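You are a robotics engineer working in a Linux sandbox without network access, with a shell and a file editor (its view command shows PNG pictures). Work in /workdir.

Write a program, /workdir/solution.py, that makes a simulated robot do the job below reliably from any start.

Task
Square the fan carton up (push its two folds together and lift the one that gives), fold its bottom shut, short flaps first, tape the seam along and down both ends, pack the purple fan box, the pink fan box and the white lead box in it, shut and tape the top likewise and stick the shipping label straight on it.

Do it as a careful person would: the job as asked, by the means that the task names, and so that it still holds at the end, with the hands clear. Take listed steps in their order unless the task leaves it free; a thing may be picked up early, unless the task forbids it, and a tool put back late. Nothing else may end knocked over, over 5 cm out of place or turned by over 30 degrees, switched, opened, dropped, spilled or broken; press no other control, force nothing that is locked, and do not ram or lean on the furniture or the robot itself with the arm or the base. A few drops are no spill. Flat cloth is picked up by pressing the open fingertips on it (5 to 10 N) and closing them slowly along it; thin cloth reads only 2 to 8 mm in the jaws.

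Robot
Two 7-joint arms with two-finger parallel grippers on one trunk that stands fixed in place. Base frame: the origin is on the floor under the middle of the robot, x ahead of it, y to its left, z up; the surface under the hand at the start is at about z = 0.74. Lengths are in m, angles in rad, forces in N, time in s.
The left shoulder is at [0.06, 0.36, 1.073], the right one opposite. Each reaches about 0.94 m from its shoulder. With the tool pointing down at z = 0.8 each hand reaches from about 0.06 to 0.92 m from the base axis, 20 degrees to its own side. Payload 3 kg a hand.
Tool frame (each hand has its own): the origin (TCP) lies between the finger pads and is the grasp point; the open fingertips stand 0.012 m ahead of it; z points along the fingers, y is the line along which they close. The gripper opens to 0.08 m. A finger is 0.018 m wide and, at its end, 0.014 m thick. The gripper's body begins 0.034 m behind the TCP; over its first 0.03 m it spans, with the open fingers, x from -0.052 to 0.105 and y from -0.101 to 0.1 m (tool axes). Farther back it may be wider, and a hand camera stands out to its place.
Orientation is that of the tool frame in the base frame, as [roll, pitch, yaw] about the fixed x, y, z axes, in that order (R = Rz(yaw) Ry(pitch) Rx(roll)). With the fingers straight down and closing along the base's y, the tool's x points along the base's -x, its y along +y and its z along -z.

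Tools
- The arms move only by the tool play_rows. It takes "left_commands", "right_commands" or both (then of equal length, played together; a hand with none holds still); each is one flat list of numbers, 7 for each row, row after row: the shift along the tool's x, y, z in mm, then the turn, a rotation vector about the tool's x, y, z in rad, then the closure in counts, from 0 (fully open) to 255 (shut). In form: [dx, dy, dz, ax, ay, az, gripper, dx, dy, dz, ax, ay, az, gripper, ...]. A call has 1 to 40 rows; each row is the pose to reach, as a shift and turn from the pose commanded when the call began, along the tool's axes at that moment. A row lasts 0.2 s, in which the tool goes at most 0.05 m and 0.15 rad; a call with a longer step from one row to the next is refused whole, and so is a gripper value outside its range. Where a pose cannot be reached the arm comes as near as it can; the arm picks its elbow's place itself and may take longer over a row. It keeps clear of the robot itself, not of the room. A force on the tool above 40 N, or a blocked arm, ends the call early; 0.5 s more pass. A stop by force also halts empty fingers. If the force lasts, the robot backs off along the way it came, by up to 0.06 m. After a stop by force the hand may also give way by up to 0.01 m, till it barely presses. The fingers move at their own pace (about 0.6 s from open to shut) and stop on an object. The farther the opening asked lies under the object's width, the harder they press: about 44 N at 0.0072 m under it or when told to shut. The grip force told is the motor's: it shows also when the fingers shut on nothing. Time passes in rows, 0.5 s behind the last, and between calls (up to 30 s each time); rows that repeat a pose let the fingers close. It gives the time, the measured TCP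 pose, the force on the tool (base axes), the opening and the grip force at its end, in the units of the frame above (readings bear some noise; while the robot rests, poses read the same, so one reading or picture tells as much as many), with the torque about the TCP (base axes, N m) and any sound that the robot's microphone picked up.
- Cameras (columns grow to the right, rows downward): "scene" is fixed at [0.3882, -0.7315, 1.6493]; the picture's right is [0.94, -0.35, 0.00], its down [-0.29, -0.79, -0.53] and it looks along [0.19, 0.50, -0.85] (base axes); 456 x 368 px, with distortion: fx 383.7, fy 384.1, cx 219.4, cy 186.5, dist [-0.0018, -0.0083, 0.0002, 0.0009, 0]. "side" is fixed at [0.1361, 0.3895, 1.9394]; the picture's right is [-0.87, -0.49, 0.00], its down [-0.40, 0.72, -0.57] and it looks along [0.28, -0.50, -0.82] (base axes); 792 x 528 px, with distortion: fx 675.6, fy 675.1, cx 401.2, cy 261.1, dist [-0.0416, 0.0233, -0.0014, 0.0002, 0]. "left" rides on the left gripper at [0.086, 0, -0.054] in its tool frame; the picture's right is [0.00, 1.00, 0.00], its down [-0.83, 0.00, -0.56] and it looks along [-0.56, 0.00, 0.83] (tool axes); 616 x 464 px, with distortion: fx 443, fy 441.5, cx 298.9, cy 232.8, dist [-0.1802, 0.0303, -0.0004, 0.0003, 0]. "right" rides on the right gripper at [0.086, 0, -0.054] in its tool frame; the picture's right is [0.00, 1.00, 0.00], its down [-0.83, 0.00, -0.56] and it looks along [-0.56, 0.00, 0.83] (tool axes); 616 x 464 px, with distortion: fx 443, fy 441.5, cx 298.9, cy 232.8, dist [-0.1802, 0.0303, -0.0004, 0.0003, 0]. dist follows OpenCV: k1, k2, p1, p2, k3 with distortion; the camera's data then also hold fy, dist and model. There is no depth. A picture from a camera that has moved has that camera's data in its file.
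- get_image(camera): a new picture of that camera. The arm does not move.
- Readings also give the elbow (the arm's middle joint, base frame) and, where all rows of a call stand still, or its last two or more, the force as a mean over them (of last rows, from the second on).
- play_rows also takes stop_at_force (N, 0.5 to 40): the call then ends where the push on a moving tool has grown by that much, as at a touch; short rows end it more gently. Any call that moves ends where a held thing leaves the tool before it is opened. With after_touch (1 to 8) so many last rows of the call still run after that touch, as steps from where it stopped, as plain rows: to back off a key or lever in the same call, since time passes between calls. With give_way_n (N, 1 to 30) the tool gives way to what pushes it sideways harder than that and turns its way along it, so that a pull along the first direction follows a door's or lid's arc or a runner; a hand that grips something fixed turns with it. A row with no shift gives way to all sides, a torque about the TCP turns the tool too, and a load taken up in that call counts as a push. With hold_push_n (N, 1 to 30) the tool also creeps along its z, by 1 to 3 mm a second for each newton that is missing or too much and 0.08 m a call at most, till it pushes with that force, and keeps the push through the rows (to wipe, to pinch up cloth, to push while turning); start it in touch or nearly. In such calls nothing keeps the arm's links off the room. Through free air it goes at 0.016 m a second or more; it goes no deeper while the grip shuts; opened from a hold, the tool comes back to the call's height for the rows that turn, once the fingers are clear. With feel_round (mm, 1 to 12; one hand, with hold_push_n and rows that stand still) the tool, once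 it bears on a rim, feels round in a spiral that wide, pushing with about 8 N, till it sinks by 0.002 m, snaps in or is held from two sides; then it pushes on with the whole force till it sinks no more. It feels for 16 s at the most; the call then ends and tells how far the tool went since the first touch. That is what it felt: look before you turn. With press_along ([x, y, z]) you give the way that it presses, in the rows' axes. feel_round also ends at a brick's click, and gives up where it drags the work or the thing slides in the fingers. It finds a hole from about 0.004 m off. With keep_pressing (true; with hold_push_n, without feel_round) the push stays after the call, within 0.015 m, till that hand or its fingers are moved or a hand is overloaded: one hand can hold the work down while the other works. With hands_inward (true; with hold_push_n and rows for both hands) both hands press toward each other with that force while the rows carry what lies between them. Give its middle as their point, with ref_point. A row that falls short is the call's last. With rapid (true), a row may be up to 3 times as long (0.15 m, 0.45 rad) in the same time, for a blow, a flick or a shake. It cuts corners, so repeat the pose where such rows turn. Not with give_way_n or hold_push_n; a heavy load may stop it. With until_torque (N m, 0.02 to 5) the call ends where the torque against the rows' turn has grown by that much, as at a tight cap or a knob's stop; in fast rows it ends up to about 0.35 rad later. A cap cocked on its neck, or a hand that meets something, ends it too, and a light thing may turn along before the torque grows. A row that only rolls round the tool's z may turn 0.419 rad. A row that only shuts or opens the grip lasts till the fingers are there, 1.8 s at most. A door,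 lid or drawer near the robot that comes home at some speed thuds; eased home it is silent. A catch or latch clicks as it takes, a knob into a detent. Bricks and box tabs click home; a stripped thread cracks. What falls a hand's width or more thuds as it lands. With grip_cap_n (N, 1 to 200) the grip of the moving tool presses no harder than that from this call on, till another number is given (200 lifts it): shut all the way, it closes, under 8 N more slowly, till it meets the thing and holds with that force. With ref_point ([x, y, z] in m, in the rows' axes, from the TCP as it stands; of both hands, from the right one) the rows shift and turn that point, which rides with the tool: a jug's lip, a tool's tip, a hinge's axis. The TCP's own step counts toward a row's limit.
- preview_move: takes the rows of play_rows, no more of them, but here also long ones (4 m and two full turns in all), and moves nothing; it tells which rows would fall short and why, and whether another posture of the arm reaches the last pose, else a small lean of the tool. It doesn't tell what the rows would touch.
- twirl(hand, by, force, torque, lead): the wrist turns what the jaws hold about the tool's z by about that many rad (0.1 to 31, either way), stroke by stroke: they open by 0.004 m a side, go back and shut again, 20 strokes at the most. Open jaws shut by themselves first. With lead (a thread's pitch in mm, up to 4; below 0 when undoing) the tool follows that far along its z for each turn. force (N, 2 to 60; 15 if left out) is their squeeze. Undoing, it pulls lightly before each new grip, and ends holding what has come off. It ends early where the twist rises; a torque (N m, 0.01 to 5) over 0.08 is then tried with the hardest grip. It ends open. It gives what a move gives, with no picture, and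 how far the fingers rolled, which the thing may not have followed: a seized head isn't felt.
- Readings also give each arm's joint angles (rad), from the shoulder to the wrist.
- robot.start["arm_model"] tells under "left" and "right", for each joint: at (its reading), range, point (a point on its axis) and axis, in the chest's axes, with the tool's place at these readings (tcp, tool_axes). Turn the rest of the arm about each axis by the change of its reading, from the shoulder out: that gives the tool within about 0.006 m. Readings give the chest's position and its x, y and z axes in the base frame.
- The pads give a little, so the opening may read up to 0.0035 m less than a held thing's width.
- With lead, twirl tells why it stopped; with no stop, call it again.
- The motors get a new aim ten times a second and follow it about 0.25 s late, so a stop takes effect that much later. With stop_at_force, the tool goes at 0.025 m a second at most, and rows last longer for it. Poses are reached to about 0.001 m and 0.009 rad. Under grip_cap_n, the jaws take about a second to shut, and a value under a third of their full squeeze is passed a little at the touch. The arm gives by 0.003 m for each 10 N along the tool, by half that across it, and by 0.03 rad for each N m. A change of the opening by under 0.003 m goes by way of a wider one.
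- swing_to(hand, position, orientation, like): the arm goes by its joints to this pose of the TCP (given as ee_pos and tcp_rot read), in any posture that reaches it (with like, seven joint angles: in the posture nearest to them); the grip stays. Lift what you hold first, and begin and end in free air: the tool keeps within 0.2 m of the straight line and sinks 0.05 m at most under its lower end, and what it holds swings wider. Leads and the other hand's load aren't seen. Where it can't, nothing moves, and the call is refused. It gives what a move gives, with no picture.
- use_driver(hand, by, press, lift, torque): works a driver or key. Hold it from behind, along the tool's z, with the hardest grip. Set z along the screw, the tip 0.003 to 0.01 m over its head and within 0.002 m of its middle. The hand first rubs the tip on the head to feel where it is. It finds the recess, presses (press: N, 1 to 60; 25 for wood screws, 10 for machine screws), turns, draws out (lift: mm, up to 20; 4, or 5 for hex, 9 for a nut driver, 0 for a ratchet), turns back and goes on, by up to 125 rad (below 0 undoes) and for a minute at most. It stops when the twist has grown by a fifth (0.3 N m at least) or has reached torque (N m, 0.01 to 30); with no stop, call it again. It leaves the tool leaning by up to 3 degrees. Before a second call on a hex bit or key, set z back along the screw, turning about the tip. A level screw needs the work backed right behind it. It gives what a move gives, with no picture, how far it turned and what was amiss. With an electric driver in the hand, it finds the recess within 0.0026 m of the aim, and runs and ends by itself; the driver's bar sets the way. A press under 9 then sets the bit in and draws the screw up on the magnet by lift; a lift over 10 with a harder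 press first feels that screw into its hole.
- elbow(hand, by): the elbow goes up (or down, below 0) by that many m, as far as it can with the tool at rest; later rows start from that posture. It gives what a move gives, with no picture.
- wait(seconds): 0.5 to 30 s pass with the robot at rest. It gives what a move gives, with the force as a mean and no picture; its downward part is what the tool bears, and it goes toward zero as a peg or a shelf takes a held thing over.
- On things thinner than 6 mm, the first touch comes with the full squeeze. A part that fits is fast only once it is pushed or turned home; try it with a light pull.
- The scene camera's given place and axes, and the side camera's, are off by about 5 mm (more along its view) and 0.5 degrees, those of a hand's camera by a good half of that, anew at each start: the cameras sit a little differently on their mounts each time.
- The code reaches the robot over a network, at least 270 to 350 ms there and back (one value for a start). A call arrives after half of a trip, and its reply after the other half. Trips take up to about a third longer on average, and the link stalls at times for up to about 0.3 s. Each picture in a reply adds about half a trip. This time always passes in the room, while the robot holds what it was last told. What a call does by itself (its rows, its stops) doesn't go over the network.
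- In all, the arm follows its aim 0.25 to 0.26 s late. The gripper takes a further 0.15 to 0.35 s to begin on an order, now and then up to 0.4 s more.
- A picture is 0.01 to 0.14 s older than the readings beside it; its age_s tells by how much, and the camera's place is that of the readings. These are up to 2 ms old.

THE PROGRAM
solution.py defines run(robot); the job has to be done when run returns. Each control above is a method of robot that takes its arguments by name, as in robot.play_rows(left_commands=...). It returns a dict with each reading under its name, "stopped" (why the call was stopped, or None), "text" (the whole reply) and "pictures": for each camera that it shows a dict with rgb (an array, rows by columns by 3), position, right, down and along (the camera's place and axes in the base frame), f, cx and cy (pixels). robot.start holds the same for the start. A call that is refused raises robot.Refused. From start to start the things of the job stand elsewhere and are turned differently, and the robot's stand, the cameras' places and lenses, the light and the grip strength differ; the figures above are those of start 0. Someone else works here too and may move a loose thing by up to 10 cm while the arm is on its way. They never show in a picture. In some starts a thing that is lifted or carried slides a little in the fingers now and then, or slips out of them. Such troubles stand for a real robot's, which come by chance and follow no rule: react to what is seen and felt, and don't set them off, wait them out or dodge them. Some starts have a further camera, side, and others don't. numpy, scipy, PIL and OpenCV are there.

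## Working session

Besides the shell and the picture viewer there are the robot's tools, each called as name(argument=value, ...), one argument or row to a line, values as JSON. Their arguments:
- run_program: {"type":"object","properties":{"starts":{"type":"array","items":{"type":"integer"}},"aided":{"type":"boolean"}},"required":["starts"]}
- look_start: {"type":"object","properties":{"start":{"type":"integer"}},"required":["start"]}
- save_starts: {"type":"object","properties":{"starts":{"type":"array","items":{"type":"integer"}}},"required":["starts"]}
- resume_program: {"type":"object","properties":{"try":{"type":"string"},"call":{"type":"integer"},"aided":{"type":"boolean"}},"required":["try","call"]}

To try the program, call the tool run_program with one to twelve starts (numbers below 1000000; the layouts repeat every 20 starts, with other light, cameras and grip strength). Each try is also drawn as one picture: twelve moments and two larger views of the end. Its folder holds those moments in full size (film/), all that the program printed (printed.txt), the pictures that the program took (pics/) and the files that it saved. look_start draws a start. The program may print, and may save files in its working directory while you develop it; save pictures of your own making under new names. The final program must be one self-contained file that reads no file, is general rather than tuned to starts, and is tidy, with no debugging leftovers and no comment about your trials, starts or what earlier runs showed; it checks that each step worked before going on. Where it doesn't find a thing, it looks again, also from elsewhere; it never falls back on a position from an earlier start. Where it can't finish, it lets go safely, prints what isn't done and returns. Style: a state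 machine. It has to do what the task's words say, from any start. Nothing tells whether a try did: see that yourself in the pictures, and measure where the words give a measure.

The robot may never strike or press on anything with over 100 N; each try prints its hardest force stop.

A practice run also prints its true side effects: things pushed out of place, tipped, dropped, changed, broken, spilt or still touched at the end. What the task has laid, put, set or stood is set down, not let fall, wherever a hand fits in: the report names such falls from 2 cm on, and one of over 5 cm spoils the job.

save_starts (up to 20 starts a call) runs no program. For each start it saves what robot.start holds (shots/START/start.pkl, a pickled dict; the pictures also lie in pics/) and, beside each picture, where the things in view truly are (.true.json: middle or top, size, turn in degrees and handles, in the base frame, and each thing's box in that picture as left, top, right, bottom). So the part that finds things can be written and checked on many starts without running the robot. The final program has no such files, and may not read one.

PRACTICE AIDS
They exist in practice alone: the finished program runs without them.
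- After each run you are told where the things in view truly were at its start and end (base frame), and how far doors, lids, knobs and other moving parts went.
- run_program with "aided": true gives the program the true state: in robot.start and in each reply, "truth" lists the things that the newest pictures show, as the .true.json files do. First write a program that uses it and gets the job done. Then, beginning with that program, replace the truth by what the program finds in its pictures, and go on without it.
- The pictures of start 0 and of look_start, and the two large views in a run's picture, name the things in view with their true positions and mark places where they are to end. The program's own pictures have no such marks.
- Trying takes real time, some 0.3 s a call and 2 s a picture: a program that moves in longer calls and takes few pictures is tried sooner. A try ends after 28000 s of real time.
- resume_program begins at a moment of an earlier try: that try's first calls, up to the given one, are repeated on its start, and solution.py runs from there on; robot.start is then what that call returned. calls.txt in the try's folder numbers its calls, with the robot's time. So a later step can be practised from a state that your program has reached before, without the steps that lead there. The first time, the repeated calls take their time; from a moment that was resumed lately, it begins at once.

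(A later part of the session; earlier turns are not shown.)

View /workdir/v/a.jpg

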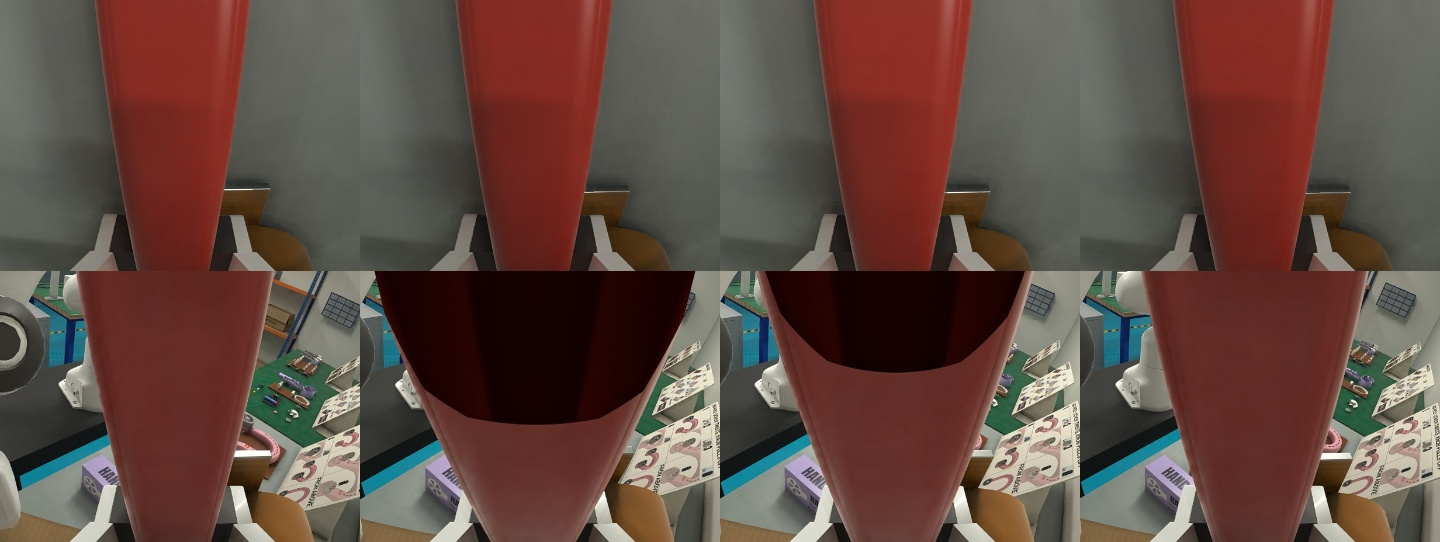

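```bash
cd /workdir && wc -l core.py things.py sight.py eyes.py job.py && cmp solution.py bak/solution_060.py; python3 -c "
import ast
for f in 'core things sight eyes job'.split(): ast.parse(open(f+'.py').read())
print('ok')"; cat job.py
```

```text
   413 core.py
   103 things.py
   299 sight.py
   157 eyes.py
   970 job.py
  1942 total
ok


# ---------------------------------------------------------------------------
# The job
# ---------------------------------------------------------------------------

TAPE_DOWN = 0.051               # how far the tape goes down each end
UNDER_EDGE = 0.019              # where the roller meets the last wall; any higher, it catches on the wall's top
FIRST_LEAN = -7                 # the gun leans ahead: at first so little that its frame clears the carton's edge,
TOP_LEAN = -15                  # then by this much,
END_LEANS = (-66, -60, -54, -48)    # on the last wall as far as the arm allows, for the jaws bear little twist,
CUT_LEAN = -35                  # and at last so little that its blade meets that wall
JAMMED = 20                     # newtons on a roller that no longer runs along a wall
LABEL_OFFSET = 0.049            # from the seam to the label's middle
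BOX_END = {'purple': -1, 'pink': 1, 'white': 0}  # where each box goes: far end, near end, middle
ROOMY = 0.475                   # from the right shoulder to the carton's middle
ASKEW = 205                     # a seam's bearing beyond which the left arm is cramped at the carton's side
CLAMP_ROOM = [(-0.02, -0.1), (0.02, -0.1), (-0.02, -0.19), (0.02, -0.19)]   # what the left hand needs to set it down,
ROLLER_ROOM = [(-0.12, 0), (-0.15, -0.03), (-0.15, 0.03)]       # what the gun needs beside the far wall,
POKING_ROOM = [(-0.12, -0.08), (-0.195, -0.075), (-0.205, -0.10), (-0.195, -0.12)]     # and the left hand if it pokes there
CLAMP_HEIGHT = 0.018            # from the clamping fingertips to the carton's open end
BOX_SQUEEZE = 20                # newtons; the boxes do not bear the full grip
SQUARING = 'square the carton up'
TRIES = 8                       # how often a state is entered for one step of the job
AFTER_FAILURE = {'make_room': 'survey', 'turn_over': 'check_turned', 'find_box': 'pack',
                 **dict.fromkeys(('pack', 'right_box'), 'check_box'),
                 **dict.fromkeys(('stand_up', 'square', 'fold_short', 'fold_long'), 'check_standing'),
                 **dict.fromkeys(('fetch_gun', 'start_tape', 'run_tape', 'end_tape', 'return_gun'), 'recover_gun'),
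                 'recover_gun': 'check_tape', 'face_feeder': 'check_label', 'label': 'press_label'}     # others are tried again


def chain(stages):
    return [p for stage in stages.values() for p in stage]


def together(*stages):
    """Paths for both hands, from lists of (left, right) poses."""
    return dict(zip(HANDS, map(list, zip(*[pair for stage in stages for pair in stage]))))


def fingertip_on(point, normal, turn, half_span=FINGER_THICKNESS):
    """The pose in which the fingertips just touch a plane, right over a point of it."""
    standoff = FINGER_WIDTH / 2 * abs(normal @ turn[:, 0]) + half_span * abs(normal @ turn[:, 1])
    return pose(point + normal * standoff, turn, at=(0, 0, TIP))


def flap_face(hinge, inward, angle, radius):
    """A point on the outer face of a flap that is folded in by `angle`, and that face's normal."""
    normal = sin(angle) * Z - cos(angle) * inward
    return hinge + radius * (sin(angle) * inward + cos(angle) * Z) + normal * CARD / 2, normal


def raking(hinge, inward, angle, radius, turn):
    """An open, upright hand that straddles a flap, with the edge of its outer pad on it."""
    outer = -np.sign(turn[:, 1] @ inward) * WIDE_OPEN / 2
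    return pose(flap_face(hinge, inward, angle, radius)[0], turn, at=(0, outer, TIP))


def clamping(middle, direction, roll, pitch, up, gap):
    """Open fingertips on both long walls, rolled about the line between them, the wrists raised by `pitch`."""
    across, poses = heading(direction + 90), []
    for sign in (-1, 1):
        flat = pose(middle + Z * up + sign * across * (OUTER_WIDTH + gap), rotation(across, roll) @ axes(-sign * across, -Z), (0, 0, TIP))
        edge = flat[:3, 3] + flat[:3, 2] * TIP + Z * FINGER_WIDTH / 2
        poses.append(turned(flat, np.cross(sign * across, Z), pitch, edge))
    return poses


def require(condition, complaint):
    if not condition:
        raise Trouble(complaint)


class Job:
    """Each state is a method that does one step, checks it, and returns the next state."""

    def __init__(self, robot):
        self.hands = Hands(robot)
        self.eyes = Eyes(robot, self.hands)
        self.to_do = [SQUARING, 'shut and tape the bottom', *('pack the %s box' % name for name in BOXES),
                      'shut and tape the top', 'stick the label on']
        self.to_pack = list(BOXES)
        self.carton = None
        self.gun_grip, self.handle_widths, self.end_lean, self.weight = GUN_GRIP, None, None, None
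        self.holding_down = False   # whether the left hand keeps the flaps shut
        self.put_down = None        # how to be rid of what the hands carry

    # ----- finding things and room -----

    def survey(self):
        self.eyes.survey()
        return self.make_room

    def find_carton(self, guess, flaps=OPEN):
        found, _ = self.eyes.carton(guess, flaps)
        require(found, 'the carton is not standing as it should')
        self.carton = found

    def footprints(self, *names):
        """Points round these things, or else round all that stands on the table beside the carton."""
        return np.vstack([rim_points(BULK[name], self.eyes.places[name]) for name in names or ('gun', 'label', *self.to_pack)])

    def places_along(self, rim, direction, corner, nearest, wished, farthest, leftmost=-0.12):
        """Places for the carton in a row from the middle to the right, at an x that suits the table."""
        x = np.clip(wished, self.eyes.edge + nearest, self.eyes.edge + farthest)
        return [Carton(x, y, direction(x, y), corner, rim) for y in np.arange(leftmost, -0.42, -0.005)]

    def station(self, rim):
        """A free place where both arms can fold and tape. The seam points at the right shoulder, or past it."""
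        others, shoulder = self.footprints(), self.hands.arms['right'].shoulder

        def direction(x, y):
            way = shoulder[:2] - (x, y)
            return bearing(way) % 360 + np.interp(norm(way), [ROOMY - 1e-6, ROOMY, 0.51, 0.62], [16, 7, 0, -13])

        def merit(carton):
            x, y, _ = carton.middle
            distance = min(norm(shoulder[:2] - (x, max(y, shoulder[1]))), ROOMY)
            areas = [None] if rim > RIM_UPRIGHT else [None, ROLLER_ROOM, POKING_ROOM][:2 + (distance < ROOMY)]
            room = min(carton.room(others, spots) for spots in areas)
            return min(room, 0.02), distance, x, -abs(y - np.interp(x, [0.42, 0.52], [-0.04, -0.14]))

        reaches = np.arange(0.228 if self.to_pack else 0.178, 0.13, -0.014)
        carton = max((option for reach in reaches for option in self.places_along(rim, direction, 90, 0.135, 0.54, reach, -0.04)), key=merit)
        self.hands.home['right'] = (0.48, min(-0.46, carton.middle[1] - 0.30), 1.38)
        return carton

    def packers(self, carton, name):
        """The hands that can pick this box up beside the carton and reach into it."""
        place = self.eyes.places[name]
        if carton.room(rim_points([block(0.08, 0.204, 0), block(0.26, 0.03, 0)], place)) < 0.015:
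            return []
        return [hand for hand in HANDS if all(norm(p[:2] - self.hands.arms[hand].shoulder[:2]) < 0.77 for p in (place, carton.middle))]

    def packing_place(self):
        """A free place in line with the table, from which as many of the next boxes as can be are packed."""
        c, tall = self.carton, self.footprints('label', *(name for name in self.to_pack if BOX_END[name]))
        others = self.footprints() if self.to_pack else np.vstack([self.footprints(), self.label_way()])

        def merit(goal):
            if c.rim == goal.rim:
                room = min(c.towards(goal, share).room(tall) for share in (0.3, 0.5, 0.7))
            else:
                room = goal.room(tall, CLAMP_ROOM)
            return min(goal.room(others), room + 0.018, 0.03), *[bool(self.packers(goal, name)) for name in self.to_pack]

        return max(self.places_along(RIM_UPRIGHT, lambda x, y: 180, 90, 0.13, 0.46, 0.21), key=merit)

    def close_in(self, name, paths_of, clear_of=()):
        """Bring hands to a thing, looking on the way whether it is still there.

        `paths_of(place)` gives each hand's path: where it looks from, where it waits close by, and what follows.
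        """
        hands, eyes = self.hands, self.eyes
        doubted, confirmed = np.full(3, np.inf), False
        for _ in range(6):
            last = eyes.places[name]
            paths = paths_of(last)
            hands.prepare(clear_of, **paths)
            if not eyes.spot(name, eyes.shoot(*paths), last, 0.13, 40, 0.8) and not confirmed:
                eyes.search(list(paths)[-1], last, name)
                confirmed = alike(eyes.places[name], last, 0.008, 3)
            elif alike(eyes.places[name], last, 0.025, 8):
                paths = paths_of(eyes.places[name])
                hands.move(**{hand: path[1] for hand, path in paths.items()}, speed=0.15)
                if eyes.unmoved(name, eyes.shoot(*paths)) or alike(eyes.places[name], doubted, 0.004, 2):
                    return paths
                doubted, confirmed = eyes.places[name], False
                hands.move(**{hand: path[0] for hand, path in paths.items()})
        raise Trouble('cannot get to: %s' % name)

    def make_room(self):
        """Shift the gun, if it leaves the hand no room beside the flat carton's right fold."""
        places = self.eyes.places
        out, along = (self.footprints('gun') - places['flat'][:2]).dot(lying(places['flat'])[:2, :2]).T
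        shift = (np.interp(abs(along), [0.11, 0.12, 0.16, 0.17], [0.031, 0.012, 0.012, -1]) + FLAT_HALF - out).max()
        if shift > 0.003:
            self.take_gun()
            self.put_gun(places['gun'] + heading(places['flat'][2]) * (shift + 0.006))
        return self.stand_up

    # ----- squaring up -----

    def standing_up(self, place, push=0.0115, hold=0.003):
        """Both hands' poses in each stage of opening the flat carton and standing it on its top flaps.

        The left hand comes down over the carton and steps off it, which shoves aside a box that is in its way.
        Each hand aims past its fold: by `push` to make the carton give, and by `hold` to carry it.
        """
        right = heading(place[2])
        foot = lying(place)[:3, 3] + right * (LENGTH - FLAT_HALF)

        def folds(corner, squeeze):
            """Where the folds are, and how the hands lean, when the carton is opened by `corner` on its lowest edge."""
            front = np.degrees(np.arctan2(WIDTH * sin(corner), LENGTH + WIDTH * cos(corner)))
            front *= np.interp(corner, [12, 45], [0, 1])
            end = corner - front
            margin = 0.002 * sin(corner / 2) - squeeze
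            left_fold = foot - right * (LENGTH * cos(front) + margin + np.interp(corner, [24, 50], [0.0015, 0]))
            right_fold = foot + right * (WIDTH * cos(end) + margin)
            return (left_fold + Z * (LENGTH * sin(front) + 0.003), np.interp(corner, [12, 36, 81, 135], [-16, 5, 5, 50]),
                    right_fold + Z * (WIDTH * sin(end) + np.interp(corner, [24, 90], [-0.002, 0.002])), front - 12)

        def grips(left_fold, left_lean, right_fold, right_lean):
            edge = (-FINGER_WIDTH / 2, 0, TIP)
            return (pose(left_fold, leaning(-right, left_lean, -right), edge),
                    pose(right_fold, leaning(right, right_lean, right), edge))

        def opened(*stages):
            return [grips(*folds(*stage)) for stage in stages]

        beside = opened((2, -0.008))
        left_fold, left_lean, right_fold, right_lean = folds(135, hold)
        levelled = [grips(left_fold + Z * 0.07 * s, left_lean + (90 - left_lean) * s,
                          right_fold + Z * 0.07 * s, right_lean + (90 - right_lean) * s) for s in (0.25, 0.5, 0.75, 1)]
        axle = (left_fold + right_fold) / 2 + Z * 0.07
        carry = (self.carton.middle - axle) * [1, 1, 0]
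        swivel = wrap(self.carton.direction + 47 - place[2])
        rolled = [[shifted(turned(turned(p, right, -90 * s, axle), Z, swivel * s, axle), carry * s) for p in levelled[-1]]
                  for s in np.linspace(0, 1, 7)[1:]]
        return dict(above=[[shifted(p, Z * height) for p in beside[0]] for height in (0.26, 0.10)],
                    beside=[(shifted(beside[0][0], Z * 0.018 + right * inside), shifted(beside[0][1], Z * 0.018))
                            for inside in (0.022, -0.002)] + beside,
                    pushed=opened((2, push)),
                    started=opened((4, push), (7, push), (12, push - 0.001), (17, push - 0.0025), (24, push - 0.005), (30, 0.004)),
                    raised=opened((36, 0.002), *[(corner, 0) for corner in np.linspace(42, 132, 16)], (135, hold)),
                    levelled=levelled,
                    rolled=rolled,
                    lowered=[[shifted(p, Z * (TABLE + 0.16 - axle[2])) for p in rolled[-1]]])

    def stand_up(self):
        hands = self.hands
        across = heading(-92)
        others = np.vstack([self.footprints(), self.footprints('label', 'purple', 'pink') + across[:2] * 0.12])
        options = self.places_along(RIM_UPSIDE_DOWN, lambda x, y: 221, 115, 0.13, 0.52, 0.18)
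        self.carton = max(options, key=lambda option: min(option.room(others), 0.035))
        hands.opening.update(left=0.04, right=0.04)
        self.close_in('flat', lambda place: together(*self.standing_up(place).values()))
        place, push, hold = self.eyes.places['flat'], 0.0115, 0.003
        inward = dict(left=heading(place[2]), right=-heading(place[2]))

        def play(stage, **options):
            hands.move(**together(self.standing_up(place, push, hold)[stage]), **options)

        play('beside', speed=0.06)
        play('pushed', speed=0.02, dwell=3)
        push += hands.bear(32, 0.008, **inward)
        play('started', speed=0.025)
        play('raised', speed=0.06, dwell=3)
        hold += hands.bear(7, 0.006, **inward)
        self.put_down = self.lower_carton
        play('levelled', speed=0.06, spin=0.4)
        play('rolled', speed=0.08, spin=0.4)
        play('lowered', speed=0.06)
        hands.touch(2, left=-Z * 0.016, right=-Z * 0.016)
        self.put_down = None
        hands.shift(left=-across * 0.035 + Z * 0.01, right=across * 0.035 + Z * 0.01, speed=0.025)
        hands.shift(left=-across * 0.04 + Z * 0.03, right=across * 0.04 + Z * 0.03, speed=0.04)
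        hands.shift(left=-across * 0.03 + Z * 0.1, right=across * 0.03 + Z * 0.1)
        return self.check_standing

    def check_standing(self):
        eyes = self.eyes
        found, flaps = eyes.carton(self.carton, OPEN, *SPRUNG)
        if self.to_do[0] == SQUARING and (not found or eyes.spot('flat', eyes.latest, eyes.places['flat'], 0.15, 40, 0.8)):
< truncated lines 274-687 >
...+ 0.225])
        lifted = [(start + (aloft - start) * [s, s, 1], c.direction + (goal.direction - c.direction) * s, 0, 45 * (1 - s * s))
                  for s in np.linspace(0, 1, 11)]
        rolled = [(aloft, goal.direction, roll, 0) for roll in np.linspace(0, -180, 13)[1:]]
        lowered = [(aloft + (end - aloft) * s, goal.direction, -180, 31 * min(1, 2 * s)) for s in np.linspace(0, 1, 7)[1:]]
        self.carry_clamped(goal, [(start, c.direction, 0, 45), *lifted, *rolled, *lowered])
        return self.check_turned

    def check_turned(self):
        upright = self.carton.rim == RIM_UPRIGHT
        self.find_carton(self.carton, OPEN if upright else SHUT)
        return self.pack if upright else self.turn_over

    # ----- packing -----

    def packing(self, name, place, flip, camera):
        """The stages of putting a box in the carton, across it, with the camera to the left (-1) or right (1).

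        The hand only fits in the middle. From there a fan box is shoved towards its end: by rolling the open hand,
        then with shut fingers behind it, and at last by opening them.
        """
        c, towards = self.carton, BOX_END[name]
        length, width, height = BOXES[name]
        grip = height - (0.022 if towards else 0.011)
        hold = (min(0.02, length / 5), 0, TIP)
        floor, tallest = CARD / 2 - WALL, BOXES['pink'][2]
        pick = pose(lying(place)[:3, 3] + Z * grip, axes(-Z, heading(place[2] + flip)), hold)

        def carried(along, up):
            return pose(c.point(along * towards, 0, up), axes(-Z, camera * c.side), hold)

        def inside(along, up, roll, pad=0):
            """The fingertips, or the pad this far behind their middle, over the boxes' tops; the wrist rolled back."""
            turn = rotation(np.cross(c.end, Z), towards * roll) @ leaning(-camera * c.side, 10, camera * c.side)
            behind = -towards * np.sign(turn[:, 1] @ c.end) * pad
            return pose(c.point(along * towards, 0, floor + tallest + up), turn, (0, behind, TIP))

        over, rest = carried(0, FLAP + 0.025 + grip), floor + max(grip, tallest - 0.043)
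        stages = dict(reach=[pick @ pose((0.07, 0, -0.25)), shifted(pick, Z * 0.055)],
                      pick=[pick],
                      carry=[shifted(pick, Z * (over[2, 3] - pick[2, 3])), over],
                      lower=[carried(0, rest + 0.02)])
        if towards:
            pad = width / 2 + 0.005
            stages.update(shove=[inside(-pad, -0.016, 0, pad), inside(0.011, -0.013, 19, pad), inside(0.007, 0.012, 17, pad),
                                 inside(0, 0.014, 0)],
                          behind=[inside(-0.019, 0.008, -10)],
                          push=[inside(-0.019, -0.016, -10), inside(0.011, -0.016, 0)],
                          leave=[inside(0, -0.010, 0), carried(0, floor + tallest + 0.03), over])
        else:
            stages.update(leave=[over])
        return stages

    def take_box(self, hand, grip, width, on_table=None):
        """Grip the next box in this pose; `on_table` is the pose for setting it down, if that is another."""
        self.hands.move(**{hand: grip}, speed=0.025, stop_at_force=8)
        self.hands.grip(**{hand: 0}, squeeze=BOX_SQUEEZE)
        require(self.hands.holds(hand, width), 'the %s box was missed' % self.to_pack[0])
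        self.put_down = partial(self.lower_box, hand, grip if on_table is None else on_table, width)

    def lower_box(self, hand, grip, width):
        """Set the box down on the table; or, if it has slipped out, note where the hand last had it."""
        hands, way_down = self.hands, {hand: [shifted(grip, Z * up) for up in (0.23, 0.04)]}
        hands.wait(1)
        if hands.holds(hand, width):
            hands.retreat(hand)
            hands.prepare(**way_down)
            hands.move(**way_down, speed=0.1)
            hands.touch(3, **{hand: -Z * 0.05})
        else:
            self.eyes.places[self.to_pack[0]][:2] = hands.aim[hand][:2, 3]

    def pack(self):
        hands, eyes, name = self.hands, self.eyes, self.to_pack[0]
        width = BOXES[name][1]

        def path_of(place, flip, camera):
            require(self.packers(self.carton, name) or not packers, 'the %s box is no longer within easy reach' % name)
            return chain(self.packing(name, place, flip, camera))

        if not self.packers(self.carton, name) or max(eyes.flap_leans) > 5:
            self.carry_carton(self.packing_place(), WIDE_OPEN)      # which also straightens its flaps
        if eyes.tipped[name]:
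            return self.right_box
        packers = self.packers(self.carton, name)
        ways = product(packers or HANDS, (0, 180), (-1, 1))
        hand, flip, camera = min(ways, key=lambda way: hands.strain(way[0], path_of(eyes.places[name], *way[1:])))
        hands.park(other(hand))
        hands.opening[hand] = width + 0.02
        self.close_in(name, lambda place: {hand: path_of(place, flip, camera)})
        require(not eyes.tipped[name], 'the %s box lies on its side' % name)
        stages = {key: {hand: stage} for key, stage in self.packing(name, eyes.places[name], flip, camera).items()}
        self.take_box(hand, *stages['pick'][hand], width)
        hands.move(**stages['carry'], speed=0.15)
        require(not hands.move(**stages['lower'], speed=0.025, stop_at_force=8), 'the %s box does not go in' % name)
        hands.touch(3, **{hand: -Z * (0.028 if BOX_END[name] else 0.022)})
        self.put_down = None
        hands.grip(**{hand: width + 0.01})
        if BOX_END[name]:
            hands.move(**stages['shove'], speed=0.03, spin=0.3)
            hands.grip(**{hand: 0})
            hands.move(**stages['behind'], speed=0.04, dwell=2)
            require(not hands.touch(4, **{hand: -Z * 0.024}), 'the %s box was not shoved aside' % name)
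            hands.move(**stages['push'], speed=0.03, spin=0.3)
            hands.grip(**{hand: 0.04})
            hands.grip(**{hand: 0.072})
            hands.grip(**{hand: 0.03})
        hands.move(**stages['leave'], speed=0.1)
        return self.check_box

    def check_box(self):
        name = self.to_pack[0]
        self.find_carton(self.carton)
        if not self.eyes.inside(self.carton, name, BOX_END[name]):
            return self.find_box
        self.to_pack.pop(0)
        self.to_do.pop(0)
        return self.pack if self.to_pack else self.square

    def find_box(self):
        """Look for a box that did not get into the carton, round where the hand last had it."""
        name = self.to_pack[0]
        self.eyes.lost.add(name)
        self.hands.park('right')
        self.eyes.search('left', self.eyes.places[name], name)
        return self.pack

    def right_box(self):
        """Stand a fan box up again: the left hand holds it aslant in the air, and the right one takes it by its top."""
        hands, eyes, name = self.hands, self.eyes, self.to_pack[0]
        _, width, height = BOXES[name]
        give = pose((0.025, 0, width / 2 - 0.016), leaning(X, 10, -X), (0, 0, TIP))     # from the middle of the lying box,
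        take = pose((-0.025, 0, height / 2 - 0.022), leaning(-X, 10, -X), (0, 0, TIP))  # and of the standing one
        meeting = (max(eyes.edge + 0.12, 0.44), max(self.carton.middle[1] + 0.24, 0), TABLE + 0.3)
        given, taken = pose(meeting, rotation(X, -45)) @ give, pose(meeting, rotation(X, 45)) @ take

        def lifting(place, flip):
            """The box barely fits the jaws, so one pad goes down first and nudges it into place."""
            pick, pad = lying(place + Z * flip) @ pose((0, 0.005, width / 2)) @ give, np.array([0, -WIDE_OPEN / 2, TIP])
            nudge = [pick @ pose(pad - (0, off, up), rotation(X, -roll), pad)
                     for off, up, roll in ((0.011, 0.025, 9), (0.011, 0.009, 9), (0, 0.009, 9), (0, 0.009, 0))]
            return [pick @ pose((0.07, 0, -0.25)), shifted(pick, Z * 0.055), *nudge, pick, shifted(pick, Z * 0.25), given]

        flip = min((0, 180), key=lambda flip: hands.strain('left', lifting(eyes.places[name], flip)))
        hands.opening.update(left=WIDE_OPEN, right=width + 0.02)
        hands.park('right')
        *nudge, pick, lifted, _ = self.close_in(name, lambda place: {'left': lifting(place, flip)})['left'][2:]
        require(eyes.tipped[name], 'the %s box does not lie on its side' % name)
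        stood = min((lying(eyes.places[name] + Z * turn) @ pose(Z * height / 2) @ take for turn in (0, 180)),
                    key=lambda grip: hands.strain('right', [grip]))
        require(not hands.move(left=nudge, speed=0.025, spin=0.3, stop_at_force=8), 'no room beside the %s box' % name)
        self.take_box('left', pick, height)
        hands.move(left=[lifted, given], speed=0.12)
        hands.prepare(right=[taken @ pose(-Z * 0.06), taken])
        self.take_box('right', taken, width, stood)
        hands.grip(left=WIDE_OPEN)
        hands.move(left=given @ pose(-Z * 0.06), speed=0.04)
        hands.park('left')
        self.put_down()
        self.put_down = None
        hands.grip(right=width + 0.02)
        hands.retreat('right')
        return self.find_box

    # ----- labelling -----

    def face_feeder(self):
        """Move the carton where it is out of the way to the label, and where both hands have room at its near end."""
        c = self.carton
        cramped = norm((c.point(0.24, -LABEL_OFFSET, 0) - self.hands.arms['right'].shoulder)[:2]) < 0.21
        if cramped or c.direction > ASKEW or c.room(self.label_way()) < 0.02:
            self.line_up()
        return self.label

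    def label_way(self):
        return rim_points([LABEL_WAY], self.eyes.places['label'])

    def labelling(self, place, skew):
        """The stages in which the left hand peels the label off by its free end and lays it on a long flap, far end first."""
        c, free_end = self.carton, heading(place[2])

        def pinching(point, behind, pitch):
            """The fingertips on this point of a label that slopes down ahead, at an angle of `skew` to its length."""
            in_line = axes(-behind * cos(pitch) - Z * sin(pitch), np.cross(behind, Z))
            return pose(point, in_line @ rotation(Y, skew), (0, 0, TIP))

        def laying(angle, pitch, up=0):
            return pinching(c.point(-0.049 + 0.096 * cos(angle), -LABEL_OFFSET, LID + 0.096 * sin(angle) + up), c.end, pitch)

        pinch = pinching(lying(place)[:3, 3] + free_end * (LABEL_LENGTH / 2 - 0.015) + Z * (FEEDER_HEIGHT + 0.003), free_end, 36)
        laid = laying(19, 46)
        return dict(reach=[shifted(pinch @ pose(-Z * 0.10), Z * 0.13), shifted(pinch, free_end * 0.04 + Z * 0.05)],
                    pinch=[shifted(pinch, free_end * 0.035), pinch],
                    peel=[shifted(pinch, Z * 0.105 - free_end * 0.037), shifted(pinch, Z * 0.17 - free_end * 0.02)],
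                    carry=[laying(49, 36, 0.07), laying(49, 36, 0.01)],
                    lay=[laying(49, 36, 0.002), laying(40, 38), laying(30, 42), laid],
                    leave=[shifted(laid, c.end * 0.045), shifted(laid, c.end * 0.045 + Z * 0.04 - c.side * 0.04),
                           shifted(laid, Z * 0.08 - c.side * 0.15)])

    def dabs(self):
        """The right hand on its way to the label, and then over each spot at which it presses that down."""
        c = self.carton
        away = unit(c.side * 1.4 - c.end)
        spots = [fingertip_on(c.point(along, -LABEL_OFFSET, LID + 0.008), Z, leaning(away, 26, away))
                 for along in np.linspace(-0.044, 0.046, 6)]
        return [shifted(spots[0], c.side * 0.12 + Z * 0.06), *spots]

    def dab(self, above):
        self.hands.move(right=above, speed=0.08)
        require(self.hands.touch(6, right=-Z * 0.018), 'the lid was not felt')
        self.hands.bear(12, 0.008, right=-Z)

    def label(self):
        """Lay the label on the carton; the right hand pins its far end while the left one comes off the glue."""
        hands, eyes, dabs = self.hands, self.eyes, self.dabs()
        hands.opening.update(left=0.032, right=0)
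        skew = min((0, 15, 30), key=lambda skew: hands.strain('left', chain(self.labelling(eyes.places['label'], skew))) + skew / 100)
        hands.park('right')
        self.close_in('label', lambda place: {'left': chain(self.labelling(place, skew))}, clear_of=dabs[1:])
        stages = self.labelling(eyes.places['label'], skew)
        hands.move(left=stages['pinch'], speed=0.05)
        hands.grip(left=0.010)
        hands.shift(left=Z * 0.010, speed=0.04)
        hands.grip(left=0)
        hands.move(left=stages['peel'], speed=0.04)
        hands.go_home('right')
        hands.move(left=stages['carry'], speed=0.12)
        hands.move(left=stages['lay'], speed=0.03)
        hands.prepare(right=dabs)
        self.dab(dabs[1])
        hands.grip(left=0.024)
        hands.move(left=stages['leave'], speed=0.04)
        hands.go_home('left')
        hands.move(right=[dabs[1], dabs[0]], speed=0.08)
        return self.press_label

    def press_label(self):
        hands, dabs = self.hands, self.dabs()
        hands.opening['right'] = 0
        hands.prepare(right=dabs)
        for above in dabs[1:]:
            self.dab(above)
            hands.move(right=above, speed=0.04)
        hands.shift(right=Z * 0.08)
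        return self.check_label

    def check_label(self):
        self.find_carton(self.carton, SHUT)
        askew = self.eyes.label_on(self.carton, -LABEL_OFFSET)
        if askew is None:
            return self.face_feeder
        self.to_do = ['straighten the label'] if abs(askew) > 8 else []
        return None

    # ----- after a failure -----

    def let_go(self):
        """Set down what is carried, and take the hands up and away; but not one that keeps the flaps shut."""
        hands = self.hands
        free = ['right'] if self.holding_down else HANDS
        hands.settle(*free)
        if self.put_down:
            self.put_down()
        self.put_down = None
        hands.load('right')
        hands.grip(**{hand: min(hands.gap(hand) + 0.016, WIDE_OPEN) for hand in free})
        hands.retreat(*free)


def attempt(action):
    """What the action returns, and whether it ran to its end."""
    try:
        return action(), True
    except Exception as trouble:
        print('  %s failed: %s' % (action.__name__, trouble))
        return None, False


def run(robot):
    job = Job(robot)
    state, entered = job.survey, Counter()
    while state and entered[state, job.to_do[0]] < TRIES:
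        print(state.__name__)
        entered[state, job.to_do[0]] += 1
        following, worked = attempt(state)
        if not worked and any(attempt(job.let_go)[1] for _ in range(TRIES)):
            following = getattr(job, AFTER_FAILURE.get(state.__name__, state.__name__))
        state = following
    if job.to_do:
        job.holding_down = False
        attempt(job.let_go)
    print('Not done: %s.' % '; '.join(job.to_do) if job.to_do else 'All done.')
```

```bash
cd /workdir && sed -n 272,500p job.py
```

```text
        return self.fold_long

    def lower_carton(self):
        """Lower both hands till the carton stands, going on whenever an arm falls short."""
        for _ in range(20):
            drop = min(self.hands.aim[hand][2, 3] for hand in HANDS) - TABLE - 0.03
            with suppress(Trouble):
                self.hands.touch(3, **{hand: -Z * max(drop, 0.001) for hand in HANDS})
                return

    def carry_carton(self, goal, opening=0.05):
        """Pinch both long flaps of the open carton, and set it down square at another place."""
        hands, start = self.hands, self.carton
        nearer = np.interp(goal.middle[0], [0.5, 0.64], [0, 0.02])

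        def pinches(share, lift):
            c = start.towards(goal, share)
            return [pose(c.point(along, across, LONG_HINGE + FLAP - 0.025 + lift), axes(-Z, c.end), (0, 0, TIP))
                    for along, across in ((nearer - 0.088, -HALF_WIDTH), (nearer + 0.088, HALF_WIDTH))]

        way = [pinches(share, 0.01) for share in np.linspace(0, 1, 7)]
        hands.opening.update(left=opening, right=opening)
        hands.prepare(**together([pinches(0, 0.05), pinches(0, 0)], way, [pinches(1, 0)]))
        hands.move(*pinches(0, 0), speed=0.1)
        hands.grip(left=0, right=0)
        require(all(hands.holds(hand, CARD) for hand in HANDS), 'the flaps were missed')
        self.put_down = self.lower_carton
        hands.move(**together(way), speed=0.08, spin=0.35, dwell=3)
        hands.move(*pinches(1, 0), speed=0.04)
        self.put_down, self.carton = None, goal
        hands.grip(left=0.04, right=0.04)
        hands.shift(left=Z * 0.04, right=Z * 0.04)
        self.find_carton(goal)

    def square(self):
        goal = self.station(self.carton.rim)
        for _ in range(3):
            self.carry_carton(goal)
            if abs(self.carton.corner - 90) < 3:
                break
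        require(abs(self.carton.corner - 90) < 6, 'the carton is not square')
        self.to_do = [step for step in self.to_do if step != SQUARING]
        return self.fold_short

    # ----- folding -----

    def fold_short(self):
        """The left hand pokes one short flap in; the right one rakes the other in, and ends holding both down."""
        hands, c = self.hands, self.carton
        end = -c.end if wrap(c.direction - bearing(hands.arms['right'].shoulder - c.middle)) > 11.5 else c.end

        def poking(angle, away=0):
            """The hand lies over the carton's corner, its narrow side up."""
            radius, aslant = (np.interp(angle, [0, 90], ends) for ends in ((0.045, 0.027), (45, 37)))
            point, normal = flap_face(c.point(0, -0.03, 0) + end * HALF_LENGTH, -end, angle, radius)
            turn = leaning(end * cos(aslant) - c.side * sin(aslant), 64, -end * sin(aslant) - c.side * cos(aslant))
            return fingertip_on(point + normal * away, normal, turn)

        hinge = c.point(0, 0.021, 0) - end * HALF_LENGTH
        anchor = turned(pose(hinge + Z * 0.076, axes(-Z, -c.side), (0, 0, TIP)), np.cross(Z, end), 14, hinge)
        poke = [poking(0, 0.02), *map(poking, (0, 15, 30, 45, 60, 75, 85, 92))]
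        rake = [raking(hinge, end, angle, 0.074, leaning(end, np.interp(angle, [0, 60], [14, 0]), -c.side))
                for angle in (0, 15, 30, 45, 60, 75, 88, 98)]
        leant = turned(rake[-1], c.end, -32, c.point(0, 0.021 + FINGER_WIDTH / 2, 0))
        drawn_back = shifted(poke[-1], Z * 0.02 + end * 0.04)
        drawn_back = [drawn_back, shifted(drawn_back, Z * 0.12 - c.side * 0.05)]

        hands.opening.update(left=0, right=WIDE_OPEN)
        hands.prepare(left=[shifted(poke[0], Z * 0.08 - c.side * 0.06), *poke, *poke[-1:] * len(rake), *drawn_back],
                      right=[anchor @ pose(-Z * 0.05), *[anchor] * len(poke), *rake, leant])
        hands.move(right=anchor, speed=0.1)
        hands.grip(right=0)
        require(hands.holds('right', CARD), 'a short flap was missed')
        hands.move(left=poke[0])
        hands.move(left=poke, speed=0.05)
        hands.grip(right=WIDE_OPEN)
        hands.move(right=rake, speed=0.07)
        hands.move(left=drawn_back, right=leant, speed=0.1)
        return self.fold_long

    def fold_long(self):
        """Fold the long flaps over the short ones; the left hand ends holding them all down."""
        hands, c = self.hands, self.carton

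        def poking(angle, away=0):
            point, normal = flap_face(c.point(0.088, -HALF_WIDTH, LONG_HINGE), c.side, angle, 0.068)
            return fingertip_on(point + normal * away, normal, leaning(-c.side, 38, -c.side))

        poke = [shifted(poking(0, 0.02), Z * 0.09), poking(0, 0.02), *map(poking, range(0, 91, 15))]
        lean = np.interp(norm((c.middle - hands.arms['right'].shoulder)[:2]), [0.52, 0.66], [24, 6])
        hinge = c.point(-0.094, HALF_WIDTH, LONG_HINGE + FINGER_WIDTH / 2 * sin(lean))
        rake = [raking(hinge, -c.side, angle, np.interp(angle, [0, 45, 90], [0.075, 0.07, HALF_WIDTH - 0.04]), leaning(-c.end, lean, c.end))
                for angle in (0, 15, 30, 45, 60, 75, 85, 90)]
        rake[:0] = [shifted(rake[0], c.side * 0.052 + Z * up) for up in (0.05, 0)]
        beside, straddle, aside = self.holds()
        lifted = [shifted(poke[-1], Z * 0.03), shifted(straddle, Z * 0.03)]

        hands.opening.update(left=0, right=WIDE_OPEN)
        hands.prepare(left=poke, later=[*lifted, straddle, aside, beside], clear_of=rake[-1:] + self.tape_path(END_LEANS[-1])[1:-1])
        hands.move(left=poke[1], speed=0.12)
        hands.move(left=poke[1:], speed=0.06)
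        if hands.aim['right'][2, 3] < c.point(0, 0, FLAP)[2]:
            drawn_out = shifted(hands.aim['right'], Z * 0.022 + c.side * 0.018)
            hands.move(right=[drawn_out, shifted(drawn_out, Z * 0.113 + c.side * 0.012)], speed=0.1)
        hands.prepare(right=rake, clear_of=[*lifted, straddle])
        hands.move(right=rake[1], speed=0.15)
        hands.bear(15, 0.015, left=-Z)      # so that the carton does not slide away from the rake
        hands.move(right=rake[1:], speed=0.07)
        hands.shift(right=-Z * 0.002, speed=0.02)
        hands.move(left=lifted)
        hands.grip(left=WIDE_OPEN)
        hands.move(left=shifted(straddle, -Z * 0.002), speed=0.04, dwell=2)
        hands.shift(right=Z * 0.05 + c.side * 0.01, dwell=2)
        hands.bear(13, 0.012, left=-Z)
        hands.shift(right=Z * 0.05 + c.side * 0.12)
        self.carton = self.eyes.seam(c)
        self.holding_down = True
        return self.fetch_gun

    def holds(self):
        """The left hand beside the carton; its open fingertips on both long flaps; on the left one, off the tape's way."""
        c = self.carton
        straddle, aside = (fingertip_on(c.point(along, across, LID), Z, leaning(side, lean, side), 0.054) for along, across, side, lean
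                           in ((0.06, 0.007, heading(c.direction - 60), 30), (0.03, -0.07, -c.side, 22)))
        return shifted(aside, Z * 0.08 - c.side * 0.06), straddle, aside

    def hold_down(self):
        """Bring the left hand back on the shut flaps, for another length of tape."""
        hands = self.hands
        beside, straddle, aside = self.holds()
        hands.opening['left'] = WIDE_OPEN
        hands.go_home('right')
        hands.prepare(left=[shifted(straddle, Z * 0.03)], later=[straddle, aside, beside], clear_of=self.tape_path(END_LEANS[-1])[1:-1])
        hands.move(left=shifted(straddle, Z * 0.003), speed=0.04, dwell=2)
        hands.bear(13, 0.017, left=-Z)
        self.holding_down = True
        return self.fetch_gun

    # ----- taping -----

    @staticmethod
    def gun_path(place):
        grip = lying(place) @ pose(ROLLER_FROM_ROLL) @ GUN_GRIP
        return {'right': [grip @ pose((0.03, 0, -0.26)), shifted(grip, Z * 0.07), grip]}

    def take_gun(self):
        hands = self.hands
        hands.opening['right'] = 0.056
        grip = self.close_in('gun', self.gun_path)['right'][-1]
        hands.move(right=grip, speed=0.06)
        hands.grip(right=0)
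        require(hands.holds('right', HANDLE_WIDTH), 'the tape gun was missed')
        self.put_down, self.handle_widths = self.withdraw_gun, self.eyes.handle_widths()
        hands.shift(right=Z * 0.08, speed=0.06)
        hands.load('right', HANDLE_END, np.clip(self.eyes.edge - 0.23, 0, 0.18))   # it is turned over the table, not the floor

    def put_gun(self, place):
        hands = self.hands
        _, above, grip = self.gun_path(place)['right']
        if norm(step_between(hands.aim['right'], above)[0]) > 0.1:
            hands.move(right=self.gun_aloft(), speed=0.15, spin=0.5)
            hands.prepare(right=[above, grip])
        hands.move(right=[above, shifted(grip, Z * 0.02)], speed=0.1)
        hands.touch(5, right=-Z * 0.03)
        hands.grip(right=0.052)
        self.put_down, self.eyes.places['gun'] = None, place
        hands.load('right')
        hands.shift(right=Z * 0.08)

    def withdraw_gun(self):
        """Take the gun off whatever it touches and put it back, if it is still in the hand."""
        hands = self.hands
        if hands.gap('right') > HANDLE_WIDTH / 2:
            hands.shift(right=np.clip(hands.force('right') * 0.003, -0.012, 0.012) * [1, 1, 0] + Z * 0.005, speed=0.04)
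            hands.shift(right=Z * 0.1, speed=0.08)
            self.put_gun(self.eyes.gun_home)

    def fetch_gun(self):
        self.take_gun()
        return self.start_tape

    def gun_pose(self, along, up, lean):
        """The tool, when the roller is at this place on the seam and the handle leans back by `lean`."""
        c = self.carton
        return pose(c.point(along, 0, LID + up), rotation(c.side, -lean) @ axes(c.side, -Z)) @ self.gun_grip

    def gun_aloft(self):
        """The tool at home, with the gun hanging down from it and the handle's end clear of the forearm."""
        side = heading(min(self.carton.direction, 195) + 90)
        return self.hands.at_home('right', rotation(side, -TOP_LEAN) @ axes(side, -Z) @ GUN_GRIP[:3, :3])

    def tape_path(self, end_lean):
        out = OUTER_LENGTH + ROLLER
        stages = ((-out - 0.010, 0.04, TOP_LEAN), (-out - 0.010, -TAPE_DOWN, FIRST_LEAN), (-out, 0, TOP_LEAN),
                  (-0.03, ROLLER, TOP_LEAN), (OUTER_LENGTH, ROLLER, -30), (out, -UNDER_EDGE, end_lean), (out, -TAPE_DOWN, end_lean),
                  (out + 0.02, -0.045, CUT_LEAN), (out + 0.025, -0.02, -30), (out + 0.03, 0.06, -10))
        return [self.gun_aloft(), *(self.gun_pose(*stage) for stage in stages), self.gun_aloft()]

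    def feel_wall(self, along, up, lean):
        """Bring the roller from this place against an end wall. Tells where along the seam it then is."""
        hands = self.hands
        inward = -np.sign(along) * self.carton.end
        hands.move(right=self.gun_pose(along, up, lean), speed=0.06, spin=0.3, dwell=3)
        lever = np.cross(self.carton.point(along, 0, LID + up) - hands.aim['right'][:3, 3], -inward)
        idle, stiffness = hands.torque('right'), GRIP_STIFFNESS / (lever @ lever)

        def push():
            """The torque tells a small push best; but there is none if the roller sticks."""
            return max((hands.torque('right') - idle) @ lever / (lever @ lever), -hands.force('right') @ inward - 2)

        gone = hands.bear(2, 0.028, push, stiffness, right=inward)
        return along - np.sign(along) * (gone - 2 / stiffness)

    def roll_on_wall(self, along, *stages):
        """Roll through these heights and leans, with the wrist twisted as if the wall were so much farther inward.

        The jaws give beyond some torque, which keeps the push even. Tells whether the roller ran through without jamming.
        """
        for up, lean, beyond in stages:
            tool = self.gun_pose(along - np.sign(along) * 0.002, up, lean)
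            lever = np.cross(self.carton.point(along, 0, LID + up) - tool[:3, 3], -np.sign(along) * self.carton.end)
            self.hands.move(right=turned(tool, lever, np.degrees(beyond / norm(lever)), tool[:3, 3]), speed=0.025, spin=0.2, dwell=2)
            if norm(self.hands.force('right') - Z * self.weight) > JAMMED:
                return False
        return True

    def rips(self):
        """How often the tape has been heard coming off the roll, once in every 3 cm, since it last snapped."""
        return ' '.join(self.hands.heard).split('snap')[-1].count('rip')
```

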